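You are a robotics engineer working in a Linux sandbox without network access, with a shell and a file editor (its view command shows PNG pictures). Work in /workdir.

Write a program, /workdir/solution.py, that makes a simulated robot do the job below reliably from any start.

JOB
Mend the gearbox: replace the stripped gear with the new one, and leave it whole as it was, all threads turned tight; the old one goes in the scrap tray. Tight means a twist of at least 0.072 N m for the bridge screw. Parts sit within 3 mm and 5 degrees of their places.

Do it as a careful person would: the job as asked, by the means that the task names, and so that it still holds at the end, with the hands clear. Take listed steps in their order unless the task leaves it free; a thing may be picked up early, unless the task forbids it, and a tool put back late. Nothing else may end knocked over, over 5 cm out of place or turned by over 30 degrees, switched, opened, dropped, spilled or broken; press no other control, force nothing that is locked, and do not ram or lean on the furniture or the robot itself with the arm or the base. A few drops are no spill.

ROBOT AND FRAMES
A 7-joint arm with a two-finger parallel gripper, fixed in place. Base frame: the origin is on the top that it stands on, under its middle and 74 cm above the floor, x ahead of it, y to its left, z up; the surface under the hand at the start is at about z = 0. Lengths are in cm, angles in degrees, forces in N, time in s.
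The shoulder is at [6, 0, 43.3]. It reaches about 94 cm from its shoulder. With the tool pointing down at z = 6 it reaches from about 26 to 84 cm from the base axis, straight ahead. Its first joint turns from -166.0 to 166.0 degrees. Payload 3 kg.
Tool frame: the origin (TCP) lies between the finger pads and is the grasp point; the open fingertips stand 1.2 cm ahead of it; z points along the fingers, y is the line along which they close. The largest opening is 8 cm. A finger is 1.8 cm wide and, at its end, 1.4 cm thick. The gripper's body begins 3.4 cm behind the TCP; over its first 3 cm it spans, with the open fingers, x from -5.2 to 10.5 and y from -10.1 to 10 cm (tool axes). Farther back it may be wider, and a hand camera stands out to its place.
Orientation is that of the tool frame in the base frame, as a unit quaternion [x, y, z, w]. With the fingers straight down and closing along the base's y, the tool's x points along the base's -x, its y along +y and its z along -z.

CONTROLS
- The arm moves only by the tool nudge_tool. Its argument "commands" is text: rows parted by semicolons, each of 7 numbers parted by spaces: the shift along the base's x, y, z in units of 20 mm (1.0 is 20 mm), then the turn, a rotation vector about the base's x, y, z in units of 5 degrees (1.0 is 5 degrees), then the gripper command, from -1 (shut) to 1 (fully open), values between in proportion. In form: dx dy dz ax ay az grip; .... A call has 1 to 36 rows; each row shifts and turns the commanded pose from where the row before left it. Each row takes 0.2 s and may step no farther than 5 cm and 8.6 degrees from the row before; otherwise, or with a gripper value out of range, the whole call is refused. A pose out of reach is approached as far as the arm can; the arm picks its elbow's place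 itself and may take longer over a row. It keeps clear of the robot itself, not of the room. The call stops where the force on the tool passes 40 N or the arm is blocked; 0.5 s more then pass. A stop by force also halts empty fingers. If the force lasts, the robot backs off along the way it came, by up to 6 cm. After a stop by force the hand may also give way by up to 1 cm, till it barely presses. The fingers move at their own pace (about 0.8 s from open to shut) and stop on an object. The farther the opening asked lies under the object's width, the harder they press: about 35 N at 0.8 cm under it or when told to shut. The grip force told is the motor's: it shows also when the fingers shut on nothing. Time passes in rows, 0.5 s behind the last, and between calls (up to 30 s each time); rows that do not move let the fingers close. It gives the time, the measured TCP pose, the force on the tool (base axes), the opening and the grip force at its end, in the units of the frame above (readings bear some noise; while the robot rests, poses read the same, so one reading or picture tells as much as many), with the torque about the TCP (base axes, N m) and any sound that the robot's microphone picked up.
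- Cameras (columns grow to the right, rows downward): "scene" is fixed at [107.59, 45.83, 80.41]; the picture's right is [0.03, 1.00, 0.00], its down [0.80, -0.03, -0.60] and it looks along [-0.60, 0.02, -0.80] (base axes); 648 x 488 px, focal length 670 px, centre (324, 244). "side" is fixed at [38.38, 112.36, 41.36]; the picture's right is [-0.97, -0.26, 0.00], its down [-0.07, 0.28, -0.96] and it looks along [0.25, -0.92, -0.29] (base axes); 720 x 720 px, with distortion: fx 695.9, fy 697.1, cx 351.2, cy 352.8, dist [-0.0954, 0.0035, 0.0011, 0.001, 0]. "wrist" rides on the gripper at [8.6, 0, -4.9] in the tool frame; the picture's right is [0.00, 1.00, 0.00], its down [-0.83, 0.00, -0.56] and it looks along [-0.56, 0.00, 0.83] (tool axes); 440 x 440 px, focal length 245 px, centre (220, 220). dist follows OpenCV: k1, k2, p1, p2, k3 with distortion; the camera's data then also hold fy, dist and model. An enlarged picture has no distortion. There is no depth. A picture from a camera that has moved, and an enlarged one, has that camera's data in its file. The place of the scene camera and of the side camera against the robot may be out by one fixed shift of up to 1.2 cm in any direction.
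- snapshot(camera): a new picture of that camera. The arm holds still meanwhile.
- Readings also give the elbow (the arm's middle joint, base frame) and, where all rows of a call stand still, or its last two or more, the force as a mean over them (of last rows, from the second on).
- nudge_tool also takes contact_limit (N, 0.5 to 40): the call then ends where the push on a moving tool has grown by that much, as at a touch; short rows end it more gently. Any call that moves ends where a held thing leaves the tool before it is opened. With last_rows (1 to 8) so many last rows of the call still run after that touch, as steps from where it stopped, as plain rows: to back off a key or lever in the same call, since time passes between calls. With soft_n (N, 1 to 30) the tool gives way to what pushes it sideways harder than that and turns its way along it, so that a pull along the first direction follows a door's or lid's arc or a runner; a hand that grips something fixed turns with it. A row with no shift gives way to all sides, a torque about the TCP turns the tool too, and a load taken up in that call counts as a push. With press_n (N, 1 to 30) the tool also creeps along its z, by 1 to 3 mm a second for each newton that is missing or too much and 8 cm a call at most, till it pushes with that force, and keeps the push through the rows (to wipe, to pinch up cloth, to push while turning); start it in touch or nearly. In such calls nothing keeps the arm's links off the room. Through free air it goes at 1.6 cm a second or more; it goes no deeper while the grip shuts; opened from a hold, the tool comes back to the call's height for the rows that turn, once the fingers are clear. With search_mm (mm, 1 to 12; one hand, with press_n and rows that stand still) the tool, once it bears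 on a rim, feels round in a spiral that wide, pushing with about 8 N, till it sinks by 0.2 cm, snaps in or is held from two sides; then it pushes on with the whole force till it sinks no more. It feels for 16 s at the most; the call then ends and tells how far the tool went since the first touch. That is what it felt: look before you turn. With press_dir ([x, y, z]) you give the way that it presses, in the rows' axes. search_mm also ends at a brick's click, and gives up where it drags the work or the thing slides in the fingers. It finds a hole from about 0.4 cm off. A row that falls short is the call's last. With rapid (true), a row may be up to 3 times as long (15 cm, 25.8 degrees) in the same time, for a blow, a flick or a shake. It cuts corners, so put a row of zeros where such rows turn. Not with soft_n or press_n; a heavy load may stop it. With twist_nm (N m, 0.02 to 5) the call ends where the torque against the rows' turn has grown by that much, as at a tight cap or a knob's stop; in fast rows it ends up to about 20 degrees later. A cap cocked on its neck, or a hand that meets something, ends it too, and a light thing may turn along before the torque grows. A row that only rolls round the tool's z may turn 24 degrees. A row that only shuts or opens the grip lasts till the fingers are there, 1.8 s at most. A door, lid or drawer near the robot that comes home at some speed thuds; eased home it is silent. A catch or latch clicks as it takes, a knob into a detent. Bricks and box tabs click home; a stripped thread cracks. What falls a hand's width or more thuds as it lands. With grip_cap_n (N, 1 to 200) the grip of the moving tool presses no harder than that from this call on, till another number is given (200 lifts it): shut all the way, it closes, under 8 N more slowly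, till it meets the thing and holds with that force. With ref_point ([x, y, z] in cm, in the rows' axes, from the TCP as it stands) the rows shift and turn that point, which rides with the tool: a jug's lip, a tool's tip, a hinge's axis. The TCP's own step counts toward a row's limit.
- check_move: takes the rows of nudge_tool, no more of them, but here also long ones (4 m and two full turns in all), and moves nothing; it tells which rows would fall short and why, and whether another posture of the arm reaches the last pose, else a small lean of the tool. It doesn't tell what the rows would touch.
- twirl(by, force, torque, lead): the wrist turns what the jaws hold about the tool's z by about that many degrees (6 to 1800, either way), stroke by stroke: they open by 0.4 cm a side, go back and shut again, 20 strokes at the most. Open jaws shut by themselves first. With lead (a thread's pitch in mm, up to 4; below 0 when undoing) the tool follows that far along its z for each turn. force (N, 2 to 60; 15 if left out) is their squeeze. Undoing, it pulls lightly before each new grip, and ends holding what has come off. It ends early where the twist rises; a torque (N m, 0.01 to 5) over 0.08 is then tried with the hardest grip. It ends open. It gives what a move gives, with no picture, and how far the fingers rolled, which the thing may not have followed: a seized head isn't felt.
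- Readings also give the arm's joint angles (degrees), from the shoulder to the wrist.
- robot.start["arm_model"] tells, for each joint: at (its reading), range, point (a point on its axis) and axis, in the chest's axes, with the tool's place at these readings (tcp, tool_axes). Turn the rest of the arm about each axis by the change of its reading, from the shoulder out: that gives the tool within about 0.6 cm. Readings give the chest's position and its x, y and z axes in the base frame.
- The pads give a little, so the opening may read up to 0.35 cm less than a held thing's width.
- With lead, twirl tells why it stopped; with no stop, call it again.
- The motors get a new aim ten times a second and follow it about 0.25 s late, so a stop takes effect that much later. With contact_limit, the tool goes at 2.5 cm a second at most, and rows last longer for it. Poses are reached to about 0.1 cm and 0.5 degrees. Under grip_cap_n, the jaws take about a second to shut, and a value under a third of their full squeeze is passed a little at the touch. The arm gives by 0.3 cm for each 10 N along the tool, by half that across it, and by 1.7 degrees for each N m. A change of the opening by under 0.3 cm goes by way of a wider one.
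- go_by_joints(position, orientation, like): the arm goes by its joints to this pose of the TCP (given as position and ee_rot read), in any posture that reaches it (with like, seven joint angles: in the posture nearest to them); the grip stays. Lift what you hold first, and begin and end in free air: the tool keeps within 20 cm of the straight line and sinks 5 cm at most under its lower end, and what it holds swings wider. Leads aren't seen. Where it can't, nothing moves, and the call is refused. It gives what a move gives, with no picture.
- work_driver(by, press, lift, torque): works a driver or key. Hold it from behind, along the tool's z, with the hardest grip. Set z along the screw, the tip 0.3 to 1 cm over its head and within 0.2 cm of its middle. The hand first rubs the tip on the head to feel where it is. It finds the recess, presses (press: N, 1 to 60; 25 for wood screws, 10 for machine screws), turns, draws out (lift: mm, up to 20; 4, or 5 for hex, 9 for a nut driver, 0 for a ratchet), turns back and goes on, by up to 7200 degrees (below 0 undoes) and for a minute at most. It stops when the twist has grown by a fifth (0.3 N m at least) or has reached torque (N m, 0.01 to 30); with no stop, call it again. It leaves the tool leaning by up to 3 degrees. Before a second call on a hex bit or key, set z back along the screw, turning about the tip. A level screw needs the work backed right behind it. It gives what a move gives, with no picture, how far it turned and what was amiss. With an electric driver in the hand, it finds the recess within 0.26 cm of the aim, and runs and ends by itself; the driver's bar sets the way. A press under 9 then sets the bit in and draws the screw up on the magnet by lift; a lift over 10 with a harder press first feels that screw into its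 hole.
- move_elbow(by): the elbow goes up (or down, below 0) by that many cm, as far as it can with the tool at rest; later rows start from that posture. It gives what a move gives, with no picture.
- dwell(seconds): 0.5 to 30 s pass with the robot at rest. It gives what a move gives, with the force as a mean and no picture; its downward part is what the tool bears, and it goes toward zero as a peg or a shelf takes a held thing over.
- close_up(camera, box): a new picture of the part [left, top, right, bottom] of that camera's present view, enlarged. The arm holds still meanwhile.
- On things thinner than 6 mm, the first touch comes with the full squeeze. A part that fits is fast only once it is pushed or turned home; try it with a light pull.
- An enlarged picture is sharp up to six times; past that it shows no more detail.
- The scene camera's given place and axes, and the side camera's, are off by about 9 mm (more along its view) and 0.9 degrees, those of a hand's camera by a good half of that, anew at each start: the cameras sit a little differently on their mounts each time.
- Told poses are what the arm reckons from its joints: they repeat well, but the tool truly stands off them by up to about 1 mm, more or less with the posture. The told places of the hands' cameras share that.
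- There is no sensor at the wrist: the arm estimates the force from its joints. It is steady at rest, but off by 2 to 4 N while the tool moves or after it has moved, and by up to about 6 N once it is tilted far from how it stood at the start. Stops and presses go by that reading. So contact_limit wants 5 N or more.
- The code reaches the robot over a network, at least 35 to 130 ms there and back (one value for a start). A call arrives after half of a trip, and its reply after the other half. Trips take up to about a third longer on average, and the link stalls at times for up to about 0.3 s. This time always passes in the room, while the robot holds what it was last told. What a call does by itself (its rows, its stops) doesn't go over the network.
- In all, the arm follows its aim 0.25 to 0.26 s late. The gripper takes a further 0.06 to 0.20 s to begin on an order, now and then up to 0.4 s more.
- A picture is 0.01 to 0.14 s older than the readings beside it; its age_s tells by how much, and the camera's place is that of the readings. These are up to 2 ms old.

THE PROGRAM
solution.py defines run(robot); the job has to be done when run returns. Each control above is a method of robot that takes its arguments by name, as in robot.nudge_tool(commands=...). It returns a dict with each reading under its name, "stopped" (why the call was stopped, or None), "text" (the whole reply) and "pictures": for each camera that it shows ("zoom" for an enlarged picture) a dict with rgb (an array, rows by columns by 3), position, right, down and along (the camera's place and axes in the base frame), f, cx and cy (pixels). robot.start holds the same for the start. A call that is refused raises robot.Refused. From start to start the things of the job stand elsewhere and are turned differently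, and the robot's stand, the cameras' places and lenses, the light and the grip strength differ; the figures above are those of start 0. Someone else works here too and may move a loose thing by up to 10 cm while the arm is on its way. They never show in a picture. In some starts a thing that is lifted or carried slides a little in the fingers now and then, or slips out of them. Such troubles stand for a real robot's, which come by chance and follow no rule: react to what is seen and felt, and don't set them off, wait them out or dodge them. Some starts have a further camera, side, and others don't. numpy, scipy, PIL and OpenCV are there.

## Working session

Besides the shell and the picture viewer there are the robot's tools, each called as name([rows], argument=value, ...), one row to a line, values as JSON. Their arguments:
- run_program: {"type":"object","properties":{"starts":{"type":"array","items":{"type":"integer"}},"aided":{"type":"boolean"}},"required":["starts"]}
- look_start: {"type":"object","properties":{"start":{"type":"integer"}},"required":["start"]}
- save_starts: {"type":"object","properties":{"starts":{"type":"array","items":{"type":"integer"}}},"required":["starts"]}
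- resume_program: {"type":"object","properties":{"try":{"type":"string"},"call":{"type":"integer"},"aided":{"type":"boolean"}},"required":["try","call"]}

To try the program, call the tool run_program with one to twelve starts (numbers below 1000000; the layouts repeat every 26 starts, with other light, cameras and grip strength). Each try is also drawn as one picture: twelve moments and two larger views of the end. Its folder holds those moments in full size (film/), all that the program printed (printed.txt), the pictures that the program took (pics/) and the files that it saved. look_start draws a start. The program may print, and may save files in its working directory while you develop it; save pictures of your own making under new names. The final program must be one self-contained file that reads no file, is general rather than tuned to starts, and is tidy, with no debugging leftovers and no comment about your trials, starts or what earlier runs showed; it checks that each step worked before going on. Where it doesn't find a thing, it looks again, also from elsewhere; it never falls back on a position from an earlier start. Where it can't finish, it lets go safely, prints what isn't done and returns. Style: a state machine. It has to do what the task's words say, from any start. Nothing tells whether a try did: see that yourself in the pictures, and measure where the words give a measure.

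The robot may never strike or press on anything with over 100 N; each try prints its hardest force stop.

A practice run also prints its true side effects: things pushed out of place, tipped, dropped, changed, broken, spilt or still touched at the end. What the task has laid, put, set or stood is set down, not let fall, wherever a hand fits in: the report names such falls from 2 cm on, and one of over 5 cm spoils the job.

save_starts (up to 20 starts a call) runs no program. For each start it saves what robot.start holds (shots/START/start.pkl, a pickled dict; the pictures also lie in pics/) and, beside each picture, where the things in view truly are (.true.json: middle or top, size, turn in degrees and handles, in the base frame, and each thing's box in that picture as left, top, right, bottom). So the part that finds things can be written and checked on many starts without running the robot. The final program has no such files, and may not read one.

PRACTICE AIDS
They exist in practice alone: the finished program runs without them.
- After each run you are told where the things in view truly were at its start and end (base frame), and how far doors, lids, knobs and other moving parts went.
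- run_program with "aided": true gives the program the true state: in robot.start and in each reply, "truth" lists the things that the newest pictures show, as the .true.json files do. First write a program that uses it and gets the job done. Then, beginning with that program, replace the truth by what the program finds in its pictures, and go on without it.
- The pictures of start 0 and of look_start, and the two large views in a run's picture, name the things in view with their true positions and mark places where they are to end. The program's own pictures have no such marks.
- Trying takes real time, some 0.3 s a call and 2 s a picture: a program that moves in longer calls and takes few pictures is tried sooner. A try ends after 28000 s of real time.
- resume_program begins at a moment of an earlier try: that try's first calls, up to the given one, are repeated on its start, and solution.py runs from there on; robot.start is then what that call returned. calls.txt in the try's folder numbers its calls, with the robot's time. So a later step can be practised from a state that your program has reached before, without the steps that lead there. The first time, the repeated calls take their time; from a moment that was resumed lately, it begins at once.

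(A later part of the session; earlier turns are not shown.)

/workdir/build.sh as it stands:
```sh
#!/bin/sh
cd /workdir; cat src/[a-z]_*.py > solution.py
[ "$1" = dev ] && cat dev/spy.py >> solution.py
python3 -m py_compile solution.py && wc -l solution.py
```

```bash
cd /workdir && cat src/f_job.py
```

```text
# ---------------------------------------------------------------- the job

CARRY_HEIGHT = 9.3          # of a held part's underside: clear of the shafts
FREE_HEIGHT = 13.0          # of the TCP of the empty hand
HOVER = 2.0                 # the last stretch of a way down, which is gone slowly
CROSSING_HEIGHT = 34.0      # of the TCP: clear of the standing leaflet
SURVEY_PLACES = ((0, 0, 0), (-16, -6, 0), (16, -6, 0))      # in the gearbox's frame
HEAD_TOUCH = 9.63           # height of the TCP with the shut fingers on a seated screw's head
HEAD_HEIGHT = 0.4
THREAD_DEPTH = 0.49         # how far a screw rises till its thread lets go
STROKE = (85.0, 365.0)      # headings between which a screw is turned, from the arm's bearing
STROKE_LEAD = 0.08 * (STROKE[1] - STROKE[0]) / 360.0
TIGHT_PRESS = 33.0          # fingertips that slip on a head under this push twist it by 0.11 N m
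ATTEMPTS = 5


class Trouble(Exception):
    """A step did not work."""


def must(worked, what):
    if not worked:
        raise Trouble(what)


class Screw:
    """A bridge screw: where it stands and the TCP's height at a touch on its seated head."""

    def __init__(self, place):
        self.place, self.seated = place, HEAD_TOUCH
        self.low, self.high = np.add(STROKE, bearing(place - SHOULDER))
        self.free, self.tight = False, True

    def at(self, above):
        return at_height(self.place, self.seated + above)


class Job:
    """The state machine: each state does one step, checks it and names the next state."""

    def __init__(self, robot):
        self.robot = robot
        self.arm = Arm(robot)
        self.eye = Eye(robot, self.arm)
        self.gearbox = self.map = None
        self.screws = []
        self.mounted = {BRIDGE, BRASS, OLD}
        self.part = self.grip = None        # what is held, and its pose in the tool's frame
        self.scrapped = False
        self.last_yaw = {}                  # how each part stood turned when it was last held
        self.bridge_gap = 0.0               # how far it was last felt to stand above the posts
        self.pinion = 0.0                   # how far the new gear stands turned on its shaft

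    def run(self):
        state, visits = self.find_gearbox, Counter()
        while state:
            visits[state] += 1
            if visits[state] > ATTEMPTS:
                state = self.give_up
            try:
                state = state()
            except Trouble as trouble:
                if self.part and not self.holding():
                    trouble = f"the {self.part.name} has slipped out"
                print(f"{state.__name__}: {trouble}")
                self.free_hand()

    # ------------------------------------------------------------ states

    def find_gearbox(self):
        scene = View(self.robot.snapshot(camera="scene")["pictures"]["scene"])
        places = [bridge.origin for bridge in spot_bridges(scene, BRIDGE_SEAT)]
        for place in places + [scene.on_plane(scene.centre, 0.0)]:
            view = self.overlook(place)
            for bridge in spot_bridges(view, BRIDGE_SEAT):
                if self.measure_gearbox(view, bridge):
                    return self.loosen_screws
        raise Trouble("the gearbox is not in sight")

    def loosen_screws(self):
        if not self.screws:
            self.feel_screws()
        for screw in self.screws:
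            if not screw.free:
                self.unscrew(screw)
        return self.remove_bridge

    def remove_bridge(self):
        self.take_off(BRIDGE)
        return self.remove_brass_gear

    def remove_brass_gear(self):
        self.take_off(BRASS)
        return self.scrap_old_gear

    def scrap_old_gear(self):
        if OLD in self.mounted or not self.check_scrap():
            tray = self.find_tray()
            self.fetch(OLD)
            self.lay_in_tray(tray)
            must(self.check_scrap(), "the stripped gear does not lie in the tray")
        return self.finish if NEW in self.mounted else self.fit_new_gear

    def fit_new_gear(self):
        self.fetch(NEW)
        offset = self.arm.heading - self.held().yaw

        def cost(turned):
            return abs(wrap(turned, PINION_PITCH)) + max(0.0, abs(wrap(turned + offset, 180.0)) - 35.0)

        self.pinion = self.fit_gear(min(WHEEL_PITCH * np.arange(WHEEL_TEETH), key=cost))
        return self.fit_brass_gear

    def fit_brass_gear(self):
        self.fetch(BRASS)
        meshing = -self.pinion * PINION_TEETH / WHEEL_TEETH
        across = self.held().yaw - self.arm.heading
        self.fit_gear(across + wrap(meshing - across, WHEEL_PITCH))
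        return self.fit_bridge

    def fit_bridge(self):
        self.fetch(BRIDGE)
        self.insert(self.seat(BRIDGE))
        self.release()
        self.mounted.add(BRIDGE)
        self.bridge_gap = max(self.touch(screw.at(-HEAD_HEIGHT) + 0.26 * (self.gearbox.origin - screw.place),
                                         self.along_bridge(screw.place)) for screw in self.screws)
        must(self.bridge_gap < 0.15, f"the bridge stays {self.bridge_gap:.1f} cm above the posts")
        return self.tighten_screws

    def tighten_screws(self):
        for screw in self.screws:
            if screw.free:
                self.screw_in(screw)
        for screw in self.screws:
            if not screw.tight:
                self.tighten(screw)
        return self.finish

    def finish(self):
        if not self.check_scrap():
            return self.scrap_old_gear
        must(locate_bridge([self.survey().view], self.seat(BRIDGE)), "the bridge is not seen in its place")
        print("The gearbox is mended.")
        return None

    def give_up(self):
        steps = {"scrapping the stripped gear": self.scrapped,
                 **{f"fitting the {part.name}": part in self.mounted for part in (NEW, BRASS, BRIDGE)},
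                 "tightening the screws": all(screw.tight for screw in self.screws)}
        print("Not done:", ", ".join(step for step, done in steps.items() if not done) or "the last check")
        return None

    # ------------------------------------------------------------ moving

    def cruise(self):
        """The TCP's height for going across; a held part is carried no higher than it has to be."""
        if self.part is None:
            return FREE_HEIGHT
        return CARRY_HEIGHT + self.arm.position[2] - self.held().origin[2]

    def way_up(self):
        """The rows that lead straight up to that height."""
        arm = self.arm
        return arm.plan(at_height(arm.aim, self.cruise()), step=2.0) if arm.aim[2] < self.cruise() - 0.2 else []

    def travel(self, point, heading, lean=(0, 0, 0), width=None):
        """Go to a point above the work: up, across and down."""
        arm = self.arm
        if arm.aim[2] > CROSSING_HEIGHT - 1.0:
            must(arm.swing(at_height(point, 26.0), heading, lean), "the way is blocked")
        over = at_height(point, max(point[2], self.cruise()))
        rows = self.way_up() + arm.plan(over, heading, lean, width, step=3.2, hold=1)
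        if point[2] < over[2] - 0.05:
            rows += arm.plan(point, step=2.0)
        must(arm.send(rows) and arm.settle(), "the way is blocked")

    def lower(self, point, press=0.0):
        """Sink slowly to a point and press on by so many cm; gives how far above it the hand stays."""
        self.arm.move(point - press * UP, step=0.3, hold=2, contact_limit=14)
        return self.arm.position[2] - point[2]

    def touch(self, point, heading):
        """How far above a point the TCP stays when the shut fingers come down on what is there."""
        self.travel(point + 1.3 * UP, heading, width=0.0)
        above = self.lower(point, 0.3)
        self.arm.move(point + max(1.0, above + 0.5) * UP, step=0.7)
        return above

    def along_bridge(self, point):
        return self.arm.headings(point, self.gearbox.yaw, 180.0)[0]

    # ------------------------------------------------------------ looking

    def overlook(self, point):
        """A view straight down on all that lies round a point."""
        arm, outward = self.arm, bearing(point - SHOULDER)
        place = at_height(point - 10.4 * unit(outward), 36.0)
        if np.linalg.norm(arm.aim - place) > 0.5:
            rows = self.way_up() + arm.plan(at_height(arm.aim, max(arm.aim[2], CROSSING_HEIGHT)), width=8.0)
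            must(arm.send(rows) and arm.swing(place, outward + 360, 34 * unit(outward)), "the way is blocked")
        return self.eye.look()

    def survey(self, place=SURVEY_PLACES[0]):
        self.map = TableMap(self.overlook(self.gearbox(place)), self.gearbox)
        return self.map

    def inspect(self, point, radius):
        """An enlarged view from close above of what lies at a point."""
        outward = bearing(point - SHOULDER)
        far = reach(point) > 68.0
        heading = outward + (360 if far else 180)
        self.travel(at_height(point - 5.5 * unit(heading), 14.0), heading,
                    (20 if far else 0) * unit(heading), 8.0)
        return self.eye.look(point, radius)

    def measure_gearbox(self, overview, rough):
        """Look at the bridge from all sides, which also shows how the camera sits on the hand."""
        outward = bearing(rough.origin - SHOULDER)
        first = outward + 360 + np.clip(wrap(rough.yaw + 90 - outward, 180.0), -15, 15)
        views = [overview]
        for quarter, (back, z) in enumerate([(3.0, 17.0), (0.0, 18.0)] * 2):
            heading = first - 90 * quarter
            self.travel(at_height(rough.origin - back * unit(heading), z), heading)
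            views.append(self.eye.look(rough.origin, 10.5))
        result = calibrate(views, rough)
        if result is None:
            return False
        self.eye.mount, bridge = result
        overview.correct(self.eye.mount)
        rims = np.array([[[end * SHAFT_SPAN, side * 1.9, -1.3] for side in (-1, 1)] for end in (1, -1)])
        yellow = sample(overview.tints()[1], overview.project(bridge(rims))).mean(1)
        self.gearbox = Pose.level(at_height(bridge.origin, 0.0), bridge.yaw + 180 * np.argmax(yellow))
        return abs(yellow[0] - yellow[1]) > 0.2

    def spot(self, part):
        """A part's rough pose on the table, looked for from several places; or None."""
        for place in SURVEY_PLACES:
            table = self.survey(place)
            if part is BRIDGE:
                found = (bridge for bridge in spot_bridges(table.view, 0.0)
                         if table.at(table.open, bridge.origin[None]).all())
            else:
                found = (locate_gear(self.eye.look(rough, 5.0), part, rough)
                         for rough in table.spot_gears(part))
            pose = next(filter(None, found), None)
            if pose:
                return pose
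        return None

    def locate(self, part, rough):
        """A part's exact pose from close above, its x as near as can be to how it was last held."""
        if part is BRIDGE:
            pose = locate_bridge([self.inspect(rough.origin, 10.5)], rough)
        else:
            pose = locate_gear(self.inspect(rough.origin, 5.0), part, rough.origin)
        must(pose, f"the {part.name} is no longer where it was seen")
        was = self.last_yaw.get(part, pose.yaw)
        return Pose.level(pose.origin, was + wrap(pose.yaw - was, part.symmetry))

    def find_tray(self):
        for place in SURVEY_PLACES:
            tray = spot_tray(self.survey(place).view, self.gearbox.origin)
            if tray is not None:
                return tray
        raise Trouble("the scrap tray is not in sight")

    def check_scrap(self):
        tray = self.find_tray()
        self.scrapped = any(np.linalg.norm(gear - tray) < 3.6 for gear in self.map.spot_gears(OLD))
        return self.scrapped

    # ------------------------------------------------------------ picking and placing

    def seat(self, part, turned=0.0):
        return self.gearbox.moved(part.seat, turned * UP)

    def held(self):
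        return self.arm.pose @ self.grip

    def holding(self):
        return self.part is not None and abs(self.arm.opening - self.part.width) < 0.35

    def approach(self, part, pose):
        """The heading and the slant at which the hand gets at a part with most room."""
        place = pose.origin
        outward, lean = bearing(place - SHOULDER), lean_to_reach(place)
        if part is BRIDGE or (part is BRASS and not lean):
            headings = self.arm.headings(place, pose.yaw, 180.0 if part is BRIDGE else 90.0)
        else:
            headings = outward + np.arange(315.0 if lean else 90.0, 376.0, 5.0)
        ways = [(heading, min(35.0, lean / max(0.01, np.cos(np.radians(heading - outward)))))
                for heading in headings]
        return min(ways, key=lambda way: self.map.crowding(grip_pose(part, place, *way)(HAND))
                   + 0.1 * way[1] + 0.001 * abs(way[0] - self.arm.heading))

    def fetch(self, part):
        """Take a part from wherever it lies on the table, or else from its place in the gearbox."""
        rough = None if part in self.mounted else self.spot(part)
        if rough:
            pose = self.locate(part, rough)
            self.pick(part, pose, *self.approach(part, pose))
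        else:
            must(part is not OLD or NEW not in self.mounted, "the stripped gear is not in sight")
            pose = self.seat(part).moved((self.bridge_gap if part is BRIDGE else 0.0) * UP)
            self.pick(part, pose, self.along_bridge(pose.origin))

    def pick(self, part, pose, heading, slant=0.0):
        """Take a part that stands at a pose, or a little higher, and lift it free."""
        tool = grip_pose(part, pose.origin, heading, slant)
        self.travel(tool.origin + HOVER * UP, heading, slant * unit(heading), part.width + 1.6)
        short = self.lower(tool.origin)
        must(short < 1.6, f"the fingers do not get round the {part.name}")
        raised = (short + 0.1 if short > 0.15 else 0.0) * UP
        self.grasp(part, pose.moved(raised), tool.origin + raised)
        clear = max(0.6, SHAFT_TOP + 0.3 - pose.origin[2]) if pose.origin[2] > 1.0 else 0.6
        if not self.arm.move(self.arm.position + clear * UP, step=0.4, contact_limit=14):
            if self.holding():
                self.lower(tool.origin + raised)
                self.release()
            raise Trouble(f"the {part.name} does not come free")
        self.mounted.discard(part)

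    def grasp(self, part, pose, point):
        """Shut the fingers, with the TCP at a point, on a part that stands at a pose."""
        arm = self.arm
        arm.send(arm.plan(point, hold=1) + arm.plan(width=0.0, hold=4))
        if abs(arm.opening - part.width) > 0.25:
            arm.move(width=part.width + 1.6, hold=3)
            raise Trouble(f"the fingers have missed the {part.name}")
        self.part, self.grip = part, arm.pose.inverse() @ pose
        self.grip.origin[1] = 0.0

    def bring(self, pose, above):
        """Carry the held part to above a pose; gives the TCP's place for the pose itself."""
        tool = pose @ self.grip.inverse()
        heading, lean = attitude(tool.axes)
        headings = self.arm.headings(tool.origin, heading)
        must(headings, f"the wrist cannot turn the {self.part.name} so")
        self.travel(tool.origin + above * UP, headings[0], lean)
        must(self.holding(), "the hand is empty")
        return tool.origin

    def release(self, gap=1.2):
        """Take the push off the held part and open the fingers by a gap."""
        arm = self.arm
        self.last_yaw[self.part] = self.held().yaw
        rows = arm.plan(at_height(arm.aim, max(arm.aim[2], arm.position[2])), hold=1)
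        arm.send(rows + arm.plan(width=self.part.width + gap, hold=3))
        self.part = self.grip = None

    def set_down(self, pose):
        """Lower the held part, which may have slid down a little in the fingers, till it rests at a
        pose, and let go; False if something is in the way."""
        rests = self.lower(self.bring(pose, HOVER), 0.15) < 1.0
        if rests:
            self.release()
        return rests

    def put_aside(self):
        """Set the held part down on a free spot of the table."""
        arm = self.arm
        for _ in range(3):
            spot = self.map.parking(self.part, arm.heading)
            if spot is None:
                break
            if self.set_down(Pose.level(spot[0], self.held().yaw + spot[1] - arm.heading)):
                return
            self.map.block(spot[0])
        raise Trouble(f"there is no room for the {self.part.name}")

    def free_hand(self):
        """After a trouble: set down what is still held and draw the hand back."""
        arm = self.arm
        try:
            if self.holding():
                self.put_aside()
        except Trouble:
            self.lower(at_height(arm.aim, FINGERTIP))
        if self.part:
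            self.release()
        arm.send(arm.plan(width=max(arm.width, arm.opening + 0.8), hold=2) + self.way_up())

    def take_off(self, part):
        """Lift a part out of the gearbox and lay it aside."""
        if part in self.mounted:
            self.survey()
            self.fetch(part)
            self.put_aside()
        if not self.spot(part):
            self.mounted.add(part)
            raise Trouble(f"the {part.name} does not lie on the table")

    def lay_in_tray(self, tray):
        """Set the stripped gear down in the tray, once a look from above shows the tray to be there."""
        for z in (14.0, 14.0, 20.0, 20.0, 26.0):
            place = tray - (1.3 if lean_to_reach(tray) else 0.0) * unit(bearing(tray - SHOULDER))
            heading, slant = self.approach(OLD, Pose.level(place, 0.0))
            pose = Pose(place + WHEEL_RADIUS * np.sin(np.radians(slant)) * UP,
                        tool_axes(heading, slant * unit(heading)) @ self.grip.axes)
            self.bring(pose, z - (pose @ self.grip.inverse()).origin[2])
            seen = spot_tray(self.eye.look(), tray)
            if seen is not None and np.linalg.norm(seen - tray) < 1.5 and self.set_down(pose):
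                return
            tray = tray if seen is None else seen
        raise Trouble("the stripped gear does not come down in the tray")

    def insert(self, seat):
        """Slide the held part down its shaft as far as it goes; gives the TCP's place for its seat."""
        arm, part = self.arm, self.part
        on_top = SHAFT_TOP - seat.origin[2]
        point = self.bring(seat, CARRY_HEIGHT - seat.origin[2])
        if self.lower(point, 0.2) > on_top - 0.3:
            arm.move(hold=2, press_n=10, search_mm=6)
            arm.adopt()
            point = at_height(arm.position, point[2])
            must(self.lower(point, 0.2) < on_top - 0.3, f"the {part.name} does not go onto its shaft")
        must(self.holding(), "the hand is empty")
        return point

    def fit_gear(self, turned):
        """Put the held gear on its shaft, turned so or by half a turn more, and push it home with
        the fingertips.  While it rides on the next gear's teeth it is turned by parts of a tooth.
        Gives how it stands turned in the end."""
        arm, part = self.arm, self.part
        middle = bearing(self.seat(part).origin - SHOULDER) + np.mean(Arm.ROLL_RANGE)
        heading = arm.heading - self.held().yaw + self.seat(part, turned).yaw
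        turned += 180.0 * (abs(wrap(heading - middle)) > 90.0)
        point = self.insert(self.seat(part, turned))
        heading = arm.heading
        for teeth in (0.33, -0.33, 0.5, 0.17, -0.17, 0.0):
            self.release(0.7)
            short = self.lower(point, 0.45)
            standing = self.seat(part, turned + arm.heading - heading).moved((short + 0.15) * UP)
            if short < 0.2:
                self.mounted.add(part)
                return standing.yaw - self.gearbox.yaw
            self.grasp(part, standing, point + (short + 0.15) * UP)
            arm.send(arm.plan(arm.aim + 0.4 * UP, step=0.2) + arm.plan(heading=heading + teeth * WHEEL_PITCH))
            self.lower(point, 0.2)
        raise Trouble(f"the {part.name} does not mesh")

    # ------------------------------------------------------------ the screws

    def feel_head(self, screw):
        """How far a screw's head stands above its seat."""
        proud = self.touch(screw.at(0.0), self.along_bridge(screw.place))
        must(proud > -0.25, "a screw's head is not where it should be")
        return proud

    def pinch(self, screw, heading, proud):
        """Open the fingers, turn the wrist to a heading and shut them on a screw's head."""
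        arm = self.arm
        point = screw.at(0.6 * np.clip(proud, 0.0, THREAD_DEPTH) - 0.29)
        rows = arm.plan(width=1.8, hold=1) + arm.plan(point + 0.25 * UP, lean=(0, 0, 0), step=0.6)
        rows += arm.plan(heading=heading, spin=22.0, hold=1) + arm.plan(point, hold=1)
        must(arm.send(rows + arm.plan(width=0.0, hold=3)) and 0.6 < arm.opening < 1.0,
             "the fingers have missed a screw")

    def let_go_of_screw(self):
        self.arm.send(self.arm.plan(width=1.8, hold=2) + self.arm.plan(self.arm.aim + 1.0 * UP, step=0.6))

    def feel_screws(self):
        """Find the screws by touch; what they are off by corrects all later pictures."""
        screws = [Screw(self.gearbox([end * SCREW_SPAN, 0, 0])) for end in (-1, 1)]
        for screw in screws:
            screw.seated += self.feel_head(screw)
            must(screw.seated < HEAD_TOUCH + 0.25, "a screw's head is not where it should be")
            for heading in (screw.low + 90, screw.low):
                self.pinch(screw, heading, 0.0)
                across = self.arm.axes[:, 1]
                screw.place = screw.place + at_height(across, 0) * ((self.arm.position - screw.place) @ across)
            self.let_go_of_screw()
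        shift = (screws[0].place + screws[1].place) / 2 - self.gearbox.origin
        self.eye.shift = self.eye.shift + shift
        self.gearbox = Pose(self.gearbox.origin + shift, self.gearbox.axes)
        self.screws = screws

    def unscrew(self, screw):
        """Turn a screw out of its thread, stroke by stroke, and leave it standing in the bridge."""
        arm = self.arm
        screw.tight = False
        proud = self.feel_head(screw)
        for _ in range(12):
            self.pinch(screw, screw.low, proud)
            arm.move(heading=screw.high, spin=22.0)
            proud += STROKE_LEAD
            if proud > THREAD_DEPTH:
                start = arm.position
                arm.move(start + 0.35 * UP, step=0.12, hold=2)
                screw.free = arm.position[2] - start[2] > 0.2 and arm.opening > 0.6
                arm.move(start + 0.1 * UP, step=0.12)
            if screw.free:
                return self.let_go_of_screw()
        raise Trouble("a screw does not come out of its thread")

    def screw_in(self, screw):
        """Turn a screw in, stroke by stroke, till its head is felt to sit on the bridge."""
        arm = self.arm
        for _ in range(4):
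            proud = self.feel_head(screw)
            if proud < 0.04:
                screw.free = False
                return
            for _ in range(int(min(proud, THREAD_DEPTH) / STROKE_LEAD) + 2):
                self.pinch(screw, screw.high, proud)
                push = arm.plan(arm.aim - 0.1 * UP) if proud > THREAD_DEPTH / 2 else []
                arm.send(push + arm.plan(heading=screw.low, spin=22.0))
                proud = min(proud, THREAD_DEPTH) - STROKE_LEAD
            self.let_go_of_screw()
        raise Trouble("a screw does not go in")

    def press_head(self, screw, heading):
        """Push the shut fingertips squarely on a screw's head; False if they do not bear on it."""
        arm = self.arm
        arm.move(screw.at(0.3), lean=(0, 0, 0))
        arm.move(heading=heading, spin=20.0)
        arm.settle()
        arm.move(hold=3)
        unloaded, step = arm.force, -0.8 * UP
        for _ in range(7):
            if not arm.move(arm.aim + step, step=0.4, hold=3):
                return False
            force = arm.force - unloaded
            if force[2] > TIGHT_PRESS - 1.5 and np.hypot(*force[:2]) < 3.0:
                break
            step = at_height(0.02 * force, -0.03 * (TIGHT_PRESS + 2.0 - force[2]))
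        return force[2] > TIGHT_PRESS - 4.0 and abs(arm.position[2] - screw.seated) < 0.1

    def tighten(self, screw):
        """Twist with the fingertips pressed on the head, which does not depend on the grip's strength."""
        arm = self.arm
        self.travel(screw.at(1.0), screw.low + 175, width=0.0)
        twists = 0
        for _ in range(6):
            if self.press_head(screw, screw.low + 175):
                twists += arm.move(heading=arm.heading - 70, spin=5.0) and arm.position[2] > screw.seated - 0.1
            arm.move(at_height(arm.aim, screw.seated + 0.4), step=0.8)
            screw.tight = twists == 3
            if screw.tight:
                return
        raise Trouble("the fingertips do not hold on a screw's head")


def run(robot):
    Job(robot).run()
```

```bash
cd /workdir && cat dev/spy.py && cat dev/summ.py && cat dev/screws.py && cat dev/resume.py && ./build.sh dev
```

```text
# ======== development only ========
import pickle, sys, traceback
class Spy:
    def __init__(s, r):
        s._r=r; s.start=r.start; s.Refused=r.Refused; s.f=open('log.txt','w',buffering=1); s.n=0; s.job=None; s.T={}; s.t=0; s.pics={}
    def __getattr__(s,name):
        fn=getattr(s._r,name)
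        def call(**kw):
            s.n+=1
            who='/'.join(f.name for f in traceback.extract_stack()[-8:-1] if f.name not in('run','send','move','call','wrapped','<genexpr>','<module>','_run_code','run_path','_run_module_as_main','_run_module_code'))
            try: r=fn(**kw)
            except s.Refused as e:
                s.f.write(f'{s.n} {who} REFUSED {e}\n'); print('REFUSED',who,e); raise
            o=f"{s.n} {who} "
            if 'position' in r:
                s.t=r['time']; P=Pose(r['position'],Rotation.from_quat(r['ee_rot']).as_matrix())
                G=s.job.gearbox if s.job and s.job.gearbox else Pose.level((0,0,0),0)
                o+=f"t{s.t:.0f} p{np.round(G.local(r['position']),2).tolist()} h{attitude(P.axes)[0]:.0f} e{r['elbow'][2]:.0f} j{r['joint angles'][0]-bearing(P.origin-SHOULDER):.0f},{r['joint angles'][1]:.0f} o{r['opening']} F{np.round(r.get('mean force',r['wrist_force'])).astype(int).tolist()}"
                if r['stopped']: o+=' STOP '+r['stopped'][:70]
                if 'out of reach' in r['text']: o+=' REACH'
                if 'search_mm' in kw: o+=' TEXT '+r['text'].split('chest')[-1].replace('\n',' ')[60:400]
                if r.get('sound'): o+=' SOUND '+str(r['sound'])
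                seen={}
                for t in r.get('truth',[]):
                    if 'centre' not in t or 'yaw' not in t or 'tilt' not in t: continue
                    k=t['name']
                    if k=='bridge screw': k='screw%d'%(G.local(t['centre'])[0]>0)
                    if k in seen: k+='b'
                    seen[k]=1
                    now=(t['centre'],t['yaw'],t['tilt'])
                    if s.T.get(k,now)!=now:
                        o+=f" |{k.split()[0]} {np.round(G.local(t['centre']),1).tolist()} y{t['yaw']:.0f} t{t['tilt']}"
                        if s.job.part and s.job.part.name.split()[0]==k.split()[0]: o+=f" in{np.round(P.local(t['centre']),2).tolist()}"
                    s.T[k]=now
            else:
                o+=name; s.pics[s.n]=dict(pic=list(r['pictures'].values())[0],who=who,truth=r.get('truth'),tool=(s.job.arm.position,s.job.arm.axes),mount=s.job.eye.mount,shift=s.job.eye.shift,part=s.job.part and s.job.part.name,grip=s.job.grip and (s.job.grip.origin,s.job.grip.axes),gearbox=s.job.gearbox and (s.job.gearbox.origin,s.job.gearbox.axes))
            s.f.write(o+'\n')
            return r
        return call
def _state(job):
    g=job.gearbox
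    return dict(g=g and (g.origin.tolist(),g.axes.tolist()),mount=job.eye.mount.tolist(),shift=job.eye.shift.tolist(),screws=[(s.place.tolist(),s.seated) for s in job.screws],
       mounted=[p.name for p in job.mounted],flags=[(bool(s.free),bool(s.tight)) for s in job.screws],by={p.name:float(y) for p,y in job.last_yaw.items()},pinion=float(job.pinion))
def run(robot):
    if RESUME:
        st=dict(robot.dwell(seconds=0.5)); st['pictures']=robot.snapshot(camera='wrist')['pictures']; robot.start=st
    spy=Spy(robot); job=Job(spy); spy.job=job
    def hook(name):
        fn=getattr(Job,name)
        def wrapped(self):
            spy.f.write(f'== {name} call {spy.n} t {spy.t} STATE {_state(job)}\n'); return fn(self)
        wrapped.__name__=name; setattr(Job,name,wrapped)
    for name in STATES: hook(name)
    for name in ('bring','release'):
        def mk(fn,name):
            def w(self,*a,**k):
                if name=='release': self.eye.look(self.arm.position+2*self.arm.axes[:,2],4.0)
                r=fn(self,*a,**k)
                if name=='bring': self.eye.look(self.arm.position+2*self.arm.axes[:,2],4.0)
                return r
            w.__name__='_'; return w
        if INHAND: setattr(Job,name,mk(getattr(Job,name),name))
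    if RESUME:
        R=RESUME; job.gearbox=Pose(*R['g']); job.eye.mount=np.array(R['mount']); job.eye.shift=np.array(R['shift'])
        job.mounted={p for p in (BRIDGE,BRASS,OLD,NEW) if p.name in R['mounted']}; job.last_yaw={p:R['by'][p.name] for p in (BRIDGE,BRASS,OLD,NEW) if type(R['by']) is dict and p.name in R['by']}; job.pinion=R['pinion']
        for (p,z),(fr,ti) in zip(R['screws'],R['flags']):
            s=Screw(np.array(p)); s.seated=z; s.free=fr; s.tight=ti; job.screws.append(s)
        first=getattr(Job,R['state']); Job.find_gearbox=lambda self: getattr(self,R['state'])
    try: job.run()
    finally:
        print('t',spy.t,'calls',spy.n); pickle.dump(spy.pics,open('pics.pkl','wb'))
STATES='find_gearbox loosen_screws remove_bridge remove_brass_gear scrap_old_gear fit_new_gear fit_brass_gear fit_bridge tighten_screws finish'.split()
INHAND=False
RESUME=None
import sys,re,glob,numpy as np
for pat in sys.argv[1:]:
  for f in sorted(glob.glob(f'/workdir/runs/{pat}*/log.txt'),key=lambda f:(f.split('/')[-2][:3],int(f.split('/')[-2].split('start')[1]))):
    out=[];last={};inh={};emin=99
    for l in open(f):
        if l.startswith('=='): continue
        n=l.split()[0]; who=l.split()[1].split('/')
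        e=re.search(r' e(\d+)',l)
        if e: emin=min(emin,int(e.group(1)))
        if 'STOP' in l: out.append(f"{n}:{who[-1]} STOP{'40' if '40 N' in l else ''}{'-left' if 'left the tool' in l else ''}{'-blocked' if 'blocked' in l else ''}")
        if 'REACH' in l: out.append(f'{n}:REACH')
        if 'SOUND' in l: out.append(f"{n}:{l.split('SOUND')[1].split('|')[0].strip()[:30]}")
        for m in re.finditer(r'\|(\w+) (\[.*?\]) y(-?\d+) t(\d+)(?: in(\[.*?\]))?',l):
            k=m.group(1);p=np.array(eval(m.group(2)));t=int(m.group(4))
            if m.group(5):
                q=np.array(eval(m.group(5)))
                if k in inh and (np.linalg.norm(q-inh[k][0])>0.22 or abs(t-inh[k][1])>3): out.append(f'{n}:{who[-2]}/{who[-1]} {k} slid{np.round(q-inh[k][0],1).tolist()} t{t} z{p[2]}'); inh[k]=(q,t)
                inh.setdefault(k,(q,t))
            else:
                inh.pop(k,None)
                if not k.startswith('screw') and (k not in last or np.linalg.norm(p-last[k])>0.4 or t>4) and p[2]<4 or k in('leaflet','cross','scrap'): out.append(f'{n}:{k} MOVED{p.tolist()} t{t}')
                elif k.startswith('screw') and t>25: out.append(f'{n}:{k} t{t} z{p[2]}')
            last[k]=p
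    print(f.split('/')[-2],'elbow',emin,'; '.join(out).replace(', ',','))
import sys,re,glob
for pat in sys.argv[1:]:
  for f in sorted(glob.glob(f'/workdir/runs/{pat}*/log.txt')):
    print(f.split('/')[-2]); out={'screw0':[], 'screw1':[]}; on=False
    for l in open(f):
        if l.startswith('== tighten'): on=True
        if not on or l.startswith('=='): continue
        who=l.split()[1].split('/')[-1]
        for m in re.finditer(r'\|(screw\d)b? \[(.*?)\] y(-?\d+) t(\d+)',l):
            out[m.group(1)].append(f"{dict(pinch='p',screw_in='S',tighten='T',press_head='h').get(who,'?')}{m.group(3)}"+(f"@{m.group(2).split()[-1]}" if who=='screw_in' else ''))
    for k,v in out.items(): print('  ',k,' '.join(x for x in v if x[0]!='p'))
# resume.py RUN STATE [nth] : builds the dev program so that it starts in STATE; prints the call to resume from
import sys,os,re
run,state=sys.argv[1:3]; nth=int(sys.argv[3]) if len(sys.argv)>3 else 0
l=[l for l in open(f'/workdir/runs/{run}/log.txt') if l.startswith(f'== {state} ')][nth]
os.system('/workdir/build.sh dev')
d=re.sub(r'np\.float64\((.*?)\)',r'\1',l.split('STATE ')[1].strip())
open('/workdir/solution.py','a').write(f'RESUME=dict({d},state="{state}")\n')
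print('call',l.split()[3])
1224 solution.py
```

run_program(starts=[13,16,18,22,1,4,10,7], aided=true)

```text
start 13: the program ran to its end; ended at 731 s after 290 calls; force stops 0; side effects: none; picture: runs/039_start13/film.png
truly, at the start (base frame, cm): steel pinion middle [60.0, 44.7, 5.8], turned 135.0 degrees; new gear middle [59.9, 56.9, 1.6], turned 86.0 degrees; brass gear middle [54.6, 50.1, 6.3], turned 135.0 degrees; bridge plate middle [57.3, 47.4, 7.7], turned 135.0 degrees; bridge screw middle [62.9, 41.8, 7.6], turned 135.0 degrees; bridge screw middle [51.7, 53.0, 7.6], turned 135.0 degrees; stripped gear middle [57.1, 47.2, 5.8], turned 135.0 degrees; scrap top [75.4, 30.4, 0.4], turned 158.0 degrees; leaflet middle [41.6, 22.7, 13.3], turned 152.0 degrees; cross screwdriver middle [48.1, 58.5, 1.5], turned -130.0 degrees
truly, at the end (base frame, cm): steel pinion middle [60.0, 44.7, 5.8], turned 135.0 degrees; new gear middle [57.3, 47.4, 5.8], turned -18.0 degrees; brass gear middle [54.6, 50.1, 6.3], turned 136.0 degrees; bridge plate middle [57.3, 47.4, 7.7], turned 135.0 degrees; bridge screw middle [62.9, 41.8, 7.6], turned 179.0 degrees; bridge screw middle [51.7, 53.0, 7.6], turned -173.0 degrees; stripped gear middle [74.2, 29.6, 2.0], turned 98.0 degrees; scrap top [75.4, 30.4, 0.4], turned 158.0 degrees; leaflet middle [41.6, 22.7, 13.3], turned 152.0 degrees; cross screwdriver middle [48.1, 58.5, 1.5], turned -130.0 degrees; scrap tray middle [75.4, 30.4, 1.4], turned 158.0 degrees
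The gearbox is mended.
t 730.3 calls 290

start 16: the program ran to its end; ended at 787 s after 321 calls; force stops 2, the hardest at 40 N; side effects: none; picture: runs/039_start16/film.png
truly, at the start (base frame, cm): steel pinion middle [60.0, 37.6, 5.8], turned 135.0 degrees; new gear middle [67.9, 41.0, 1.6], turned -65.0 degrees; brass gear middle [54.6, 43.0, 6.3], turned 135.0 degrees; bridge plate middle [57.3, 40.3, 7.7], turned 135.0 degrees; bridge screw middle [51.7, 45.9, 7.6], turned 135.0 degrees; stripped gear middle [57.1, 40.1, 5.8], turned 135.0 degrees; scrap top [77.8, 24.2, 0.4], turned 132.0 degrees; cross screwdriver middle [37.9, 51.7, 1.5], turned -159.0 degrees
truly, at the end (base frame, cm): steel pinion middle [60.0, 37.6, 5.8], turned 136.0 degrees; new gear middle [57.3, 40.3, 5.8], turned -171.0 degrees; brass gear middle [54.6, 43.0, 6.3], turned -43.0 degrees; bridge plate middle [57.3, 40.3, 7.7], turned 135.0 degrees; bridge screw middle [51.7, 45.9, 7.6], turned -179.0 degrees; stripped gear middle [76.7, 23.7, 2.0], turned 88.0 degrees; scrap top [77.8, 24.2, 0.4], turned 132.0 degrees; leaflet middle [41.4, 11.8, 13.3], turned 127.0 degrees; cross screwdriver middle [37.9, 51.7, 1.5], turned -159.0 degrees
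remove_brass_gear: the brass gear has slipped out
remove_brass_gear: the brass gear does not lie on the table
The gearbox is mended.
t 786.5 calls 321

start 18: the program ran to its end; ended at 750 s after 295 calls; force stops 0; side effects: none; picture: runs/039_start18/film.png
truly, at the start (base frame, cm): steel pinion middle [60.0, 44.7, 5.8], turned 135.0 degrees; new gear middle [68.5, 46.8, 1.6], turned 55.0 degrees; brass gear middle [54.6, 50.1, 6.3], turned 135.0 degrees; bridge plate middle [57.3, 47.4, 7.7], turned 135.0 degrees; bridge screw middle [62.9, 41.8, 7.6], turned 135.0 degrees; bridge screw middle [51.7, 53.0, 7.6], turned 135.0 degrees; stripped gear middle [57.1, 47.2, 5.8], turned 135.0 degrees; scrap top [74.2, 29.8, 0.4], turned 166.0 degrees; leaflet middle [36.2, 26.6, 13.3], turned 117.0 degrees; cross screwdriver middle [45.8, 59.0, 1.5], turned -123.0 degrees
truly, at the end (base frame, cm): steel pinion middle [60.0, 44.7, 5.8], turned 135.0 degrees; new gear middle [57.3, 47.4, 5.8], turned -17.0 degrees; brass gear middle [54.6, 50.1, 6.3], turned 136.0 degrees; bridge plate middle [57.2, 47.4, 7.7], turned 134.0 degrees; bridge screw middle [62.9, 41.8, 7.6], turned 117.0 degrees; bridge screw middle [51.7, 53.0, 7.6], turned -176.0 degrees; stripped gear middle [74.3, 29.3, 2.0], turned 174.0 degrees; scrap top [74.2, 29.8, 0.4], turned 166.0 degrees; leaflet middle [36.2, 26.6, 13.3], turned 117.0 degrees; cross screwdriver middle [45.8, 59.0, 1.5], turned -123.0 degrees; scrap tray middle [74.2, 29.8, 1.4], turned 166.0 degrees
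The gearbox is mended.
t 749.4 calls 295

start 22: the program ran to its end; ended at 480 s after 204 calls; force stops 0; side effects: none; picture: runs/039_start22/film.png
truly, at the start (base frame, cm): steel pinion middle [67.0, 37.6, 5.8], turned 135.0 degrees; new gear middle [77.8, 38.1, 1.6], turned -162.0 degrees; brass gear middle [61.7, 43.0, 6.3], turned 135.0 degrees; bridge plate middle [64.3, 40.3, 7.7], turned 135.0 degrees; bridge screw middle [69.9, 34.7, 7.6], turned 135.0 degrees; bridge screw middle [58.8, 45.9, 7.6], turned 135.0 degrees; stripped gear middle [64.2, 40.1, 5.8], turned 135.0 degrees; scrap top [78.5, 19.1, 0.4], turned 111.0 degrees; leaflet middle [43.6, 18.1, 13.3], turned 129.0 degrees
truly, at the end (base frame, cm): steel pinion middle [67.0, 37.6, 5.8], turned 135.0 degrees; new gear middle [64.3, 40.3, 5.8], turned 134.0 degrees; brass gear middle [61.7, 43.0, 6.3], turned 135.0 degrees; bridge plate middle [53.7, 29.9, 1.2], turned 100.0 degrees; bridge screw middle [62.9, 23.4, 0.4], turned 136.0 degrees; bridge screw middle [59.8, 34.8, 0.4], turned 64.0 degrees; stripped gear middle [77.7, 18.2, 2.0], turned -180.0 degrees; scrap top [78.5, 19.1, 0.4], turned 111.0 degrees; leaflet middle [43.5, 18.0, 13.3], turned 129.0 degrees; cross screwdriver middle [49.6, 54.1, 1.5], turned -148.0 degrees; scrap tray middle [78.5, 19.1, 1.4], turned 111.0 degrees
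remove_bridge: the bridge has slipped out
fit_bridge: the bridge has slipped out
fit_bridge: the bridge is no longer where it was seen
fit_bridge: the bridge is no longer where it was seen
fit_bridge: the bridge is no longer where it was seen
fit_bridge: the bridge is no longer where it was seen
Not done: fitting the bridge, tightening the screws
t 480.3 calls 204

start 1: the program ran to its end; ended at 767 s after 293 calls; force stops 0; side effects: none; picture: runs/039_start1/film.png
truly, at the start (base frame, cm): steel pinion middle [63.5, 34.1, 5.8], turned 135.0 degrees; new gear middle [82.6, 23.7, 1.6], turned 38.0 degrees; brass gear middle [58.1, 39.5, 6.3], turned 135.0 degrees; bridge plate middle [60.8, 36.8, 7.7], turned 135.0 degrees; bridge screw middle [66.4, 31.2, 7.6], turned 135.0 degrees; bridge screw middle [55.2, 42.4, 7.6], turned 135.0 degrees; stripped gear middle [60.7, 36.6, 5.8], turned 135.0 degrees; scrap top [62.1, 18.2, 0.4], turned -170.0 degrees; label roll middle [67.2, -24.7, 13.5], turned 135.0 degrees; label printer power switch middle [49.4, -36.4, 16.9], turned to 0.0 degrees (shut 0.0, open 90.0); leaflet middle [39.8, 11.5, 13.3], turned 133.0 degrees; label printer print key middle [51.8, -40.0, 16.7], slid to -0.0 (shut 0.0, open 0.2)
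truly, at the end (base frame, cm): steel pinion middle [63.5, 34.1, 5.8], turned 135.0 degrees; new gear middle [60.8, 36.7, 5.8], turned -17.0 degrees; brass gear middle [58.1, 39.5, 6.3], turned 135.0 degrees; bridge plate middle [60.8, 36.8, 7.7], turned 135.0 degrees; bridge screw middle [66.4, 31.2, 7.6], turned 166.0 degrees; bridge screw middle [55.2, 42.4, 7.6], turned -175.0 degrees; stripped gear middle [62.1, 17.6, 2.0], turned 168.0 degrees; scrap top [62.1, 18.2, 0.4], turned -170.0 degrees; leaflet middle [39.8, 11.5, 13.3], turned 133.0 degrees; scrap tray middle [62.1, 18.2, 1.4], turned -170.0 degrees; cross screwdriver middle [48.9, 56.2, 1.5], turned -122.0 degrees
truly, parts that move: label printer power switch turns from 0 (shut) to 90 (open) degrees: 0 at the start, 0 to 0 on the way, 0 at the end; label printer print key slides from 0 (shut) to 2 (open) mm: -0 at the start, -0 to -0 on the way, -0 at the end
The gearbox is mended.
t 766.9 calls 293

start 4: the program ran to its end; ended at 737 s after 290 calls; force stops 0; side effects: none; picture: runs/039_start4/film.png
truly, at the start (base frame, cm): steel pinion middle [52.9, 37.6, 5.8], turned 135.0 degrees; new gear middle [79.3, 38.5, 1.6], turned 25.0 degrees; brass gear middle [47.5, 43.0, 6.3], turned 135.0 degrees; bridge plate middle [50.2, 40.3, 7.7], turned 135.0 degrees; bridge screw middle [55.8, 34.7, 7.6], turned 135.0 degrees; bridge screw middle [44.6, 45.9, 7.6], turned 135.0 degrees; stripped gear middle [50.0, 40.1, 5.8], turned 135.0 degrees; scrap top [72.5, 26.2, 0.4], turned -50.0 degrees; leaflet middle [27.7, 24.2, 13.3], turned 139.0 degrees; scrap tray middle [72.5, 26.2, 1.4], turned -50.0 degrees
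truly, at the end (base frame, cm): steel pinion middle [52.9, 37.6, 5.8], turned 133.0 degrees; new gear middle [50.2, 40.3, 5.8], turned -72.0 degrees; brass gear middle [47.5, 43.0, 6.3], turned 135.0 degrees; bridge plate middle [50.3, 40.3, 7.7], turned 135.0 degrees; bridge screw middle [55.8, 34.7, 7.6], turned -177.0 degrees; bridge screw middle [44.6, 45.9, 7.6], turned 100.0 degrees; stripped gear middle [72.8, 26.3, 2.0], turned -9.0 degrees; scrap top [72.5, 26.2, 0.4], turned -50.0 degrees; leaflet middle [27.7, 24.2, 13.3], turned 139.0 degrees; cross screwdriver middle [32.5, 57.9, 1.5], turned -127.0 degrees
The gearbox is mended.
t 736.5 calls 290

start 10: the program ran to its end; ended at 773 s after 300 calls; force stops 1, the hardest at 40 N; side effects: none; picture: runs/039_start10/film.png
truly, at the start (base frame, cm): steel pinion middle [52.9, 30.5, 5.8], turned 135.0 degrees; new gear middle [54.4, 40.2, 1.6], turned 173.0 degrees; brass gear middle [47.5, 35.9, 6.3], turned 135.0 degrees; bridge plate middle [50.2, 33.2, 7.7], turned 135.0 degrees; bridge screw middle [55.8, 27.6, 7.6], turned 135.0 degrees; bridge screw middle [44.6, 38.8, 7.6], turned 135.0 degrees; stripped gear middle [50.0, 33.1, 5.8], turned 135.0 degrees; scrap top [56.9, 5.6, 0.4], turned 143.0 degrees; leaflet middle [27.7, 18.7, 13.3], turned 134.0 degrees; cross screwdriver middle [40.6, 54.7, 1.5], turned -148.0 degrees
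truly, at the end (base frame, cm): steel pinion middle [52.9, 30.5, 5.8], turned 135.0 degrees; new gear middle [50.2, 33.3, 5.8], turned 107.0 degrees; brass gear middle [47.5, 35.9, 6.3], turned 135.0 degrees; bridge plate middle [50.2, 33.3, 7.7], turned 135.0 degrees; bridge screw middle [55.8, 27.6, 7.6], turned 87.0 degrees; bridge screw middle [44.6, 38.8, 7.6], turned 93.0 degrees; stripped gear middle [57.3, 5.0, 2.0], turned 175.0 degrees; scrap top [56.9, 5.6, 0.4], turned 143.0 degrees; leaflet middle [27.7, 18.7, 13.3], turned 134.0 degrees; scrap tray middle [56.9, 5.6, 1.4], turned 143.0 degrees; cross screwdriver middle [40.6, 54.7, 1.5], turned -148.0 degrees
The gearbox is mended.
t 773.0 calls 300

start 7: the program ran to its end; ended at 781 s after 307 calls; force stops 0; side effects: none; picture: runs/039_start7/film.png
truly, at the start (base frame, cm): steel pinion middle [60.0, 44.7, 5.8], turned 135.0 degrees; new gear middle [67.2, 49.1, 1.6], turned -72.0 degrees; brass gear middle [54.6, 50.1, 6.3], turned 135.0 degrees; bridge plate middle [57.3, 47.4, 7.7], turned 135.0 degrees; bridge screw middle [62.9, 41.8, 7.6], turned 135.0 degrees; bridge screw middle [51.7, 53.0, 7.6], turned 135.0 degrees; stripped gear middle [57.1, 47.2, 5.8], turned 135.0 degrees; scrap top [78.6, 37.2, 0.4], turned 135.0 degrees; leaflet middle [37.4, 26.6, 13.3], turned 137.0 degrees; label roll middle [63.6, -14.1, 13.5], turned 135.0 degrees; label printer power switch middle [45.9, -25.8, 16.9], turned to 0.0 degrees (shut 0.0, open 90.0)
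truly, at the end (base frame, cm): steel pinion middle [60.0, 44.7, 5.8], turned 138.0 degrees; new gear middle [57.3, 47.4, 5.8], turned -172.0 degrees; brass gear middle [54.6, 50.1, 6.3], turned -140.0 degrees; bridge plate middle [57.3, 47.4, 7.7], turned 135.0 degrees; bridge screw middle [62.9, 41.8, 7.6], turned -179.0 degrees; bridge screw middle [51.7, 53.0, 7.6], turned 95.0 degrees; stripped gear middle [77.3, 36.0, 2.0], turned -157.0 degrees; scrap top [78.6, 37.2, 0.4], turned 135.0 degrees; leaflet middle [37.4, 26.6, 13.3], turned 137.0 degrees; cross screwdriver middle [38.4, 60.2, 1.5], turned -112.0 degrees
truly, parts that move: label printer power switch turns from 0 (shut) to 90 (open) degrees: 0 at the start, 0 to 0 on the way, 0 at the end
fit_new_gear: the fingers have missed the new gear
The gearbox is mended.
t 780.3 calls 307
```

```bash
cd /workdir && python3 dev/summ.py 039; cat dev/show.sh; grep -n "^==" runs/039_start22/log.txt | cut -c1-60
```

```text
039_start1 elbow 40 125:fit_gear/release new slid[0.1,-0.2,-0.1] t0 z5.8; 165:lower STOP; 199:lower STOP
039_start4 elbow 37 97:bring/travel brass slid[-0.0,0.0,0.3] t1 z2.7; 110:bring/travel stripped slid[-0.2,-0.2,-0.0] t0 z12.0; 130:bring/travel new slid[0.0,-0.3,0.0] t0 z10.8; 159:fetch/pick bridge slid[-0.3,-0.0,-0.1] t0 z0.9; 164:lower STOP; 170:lower STOP; 196:lower STOP
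039_start7 elbow 41 111:bring/travel stripped slid[0.0,-0.0,0.0] t12 z12.2; 116:set_down/release stripped slid[-0.4,0.0,0.4] t0 z2.0; 125:new MOVED[-0.3,-8.1,1.6] t0; 159:lower STOP; 160:fit_gear/release brass slid[0.1,-0.1,2.6] t0 z6.3; 184:lower STOP; 209:lower STOP
039_start10 elbow 50 133:new MOVED[1.8,-7.8,1.6] t0; 179:lower STOP; 204:lower STOP; 226:lower STOP; 265:press_head STOP40
039_start13 elbow 42 166:lower STOP; 192:lower STOP
039_start16 elbow 45 96:travel STOP-left; 149:new MOVED[-7.0,-8.1,1.6] t0; 170:lower STOP40; 192:lower STOP; 218:lower STOP; 282:press_head STOP40
039_start18 elbow 42 148:lower STOP; 149:insert STOP; 174:lower STOP; 200:lower STOP
039_start22 elbow 38 84:travel STOP-left; 84:bring/travel bridge slid[-10.2,-0.6,9.2] t180 z0.3; 84:screw0 t77 z0.4; 157:leaflet MOVED[-1.0,30.5,13.3] t0; 159:fetch/pick bridge slid[10.3,0.5,-9.2] t180 z0.9; 159:leaflet MOVED[-0.9,30.5,13.3] t0; 160:travel STOP-left; 160:bring/travel bridge slid[-1.8,-9.9,8.5] t90 z1.2
#!/bin/sh
# show.sh run from to
awk -v a=$2 -v b=$3 '($1=="==" && $4>=a && $4<=b) || ($1+0>=a && $1+0<=b && $1!="==")' /workdir/runs/$1/log.txt | sed -E 's/STATE.*//; s#^([0-9]+) [a-z_/]*/([a-z_]+/[a-z_]+) #\1 \2 #; s/STOP stopped in row/STOP/; s/, /,/g' | cut -c1-${4:-190}
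1:== find_gearbox call 0 t 0 STATE {'g': None, 'mount': [0.0
18:== loosen_screws call 16 t 22.2 STATE {'g': ([64.32959893
78:== remove_bridge call 75 t 243.0 STATE {'g': ([64.3434586
90:== remove_bridge call 86 t 264.4 STATE {'g': ([64.3434586
94:== remove_brass_gear call 89 t 268.3 STATE {'g': ([64.343
108:== scrap_old_gear call 102 t 293.7 STATE {'g': ([64.3434
126:== fit_new_gear call 119 t 322.8 STATE {'g': ([64.343458
141:== fit_brass_gear call 133 t 347.3 STATE {'g': ([64.3434
157:== fit_bridge call 148 t 379.2 STATE {'g': ([64.34345864
172:== fit_bridge call 162 t 408.3 STATE {'g': ([64.34345864
183:== fit_bridge call 172 t 426.9 STATE {'g': ([64.34345864
195:== fit_bridge call 183 t 446.1 STATE {'g': ([64.34345864
207:== fit_bridge call 194 t 463.5 STATE {'g': ([64.34345864
```

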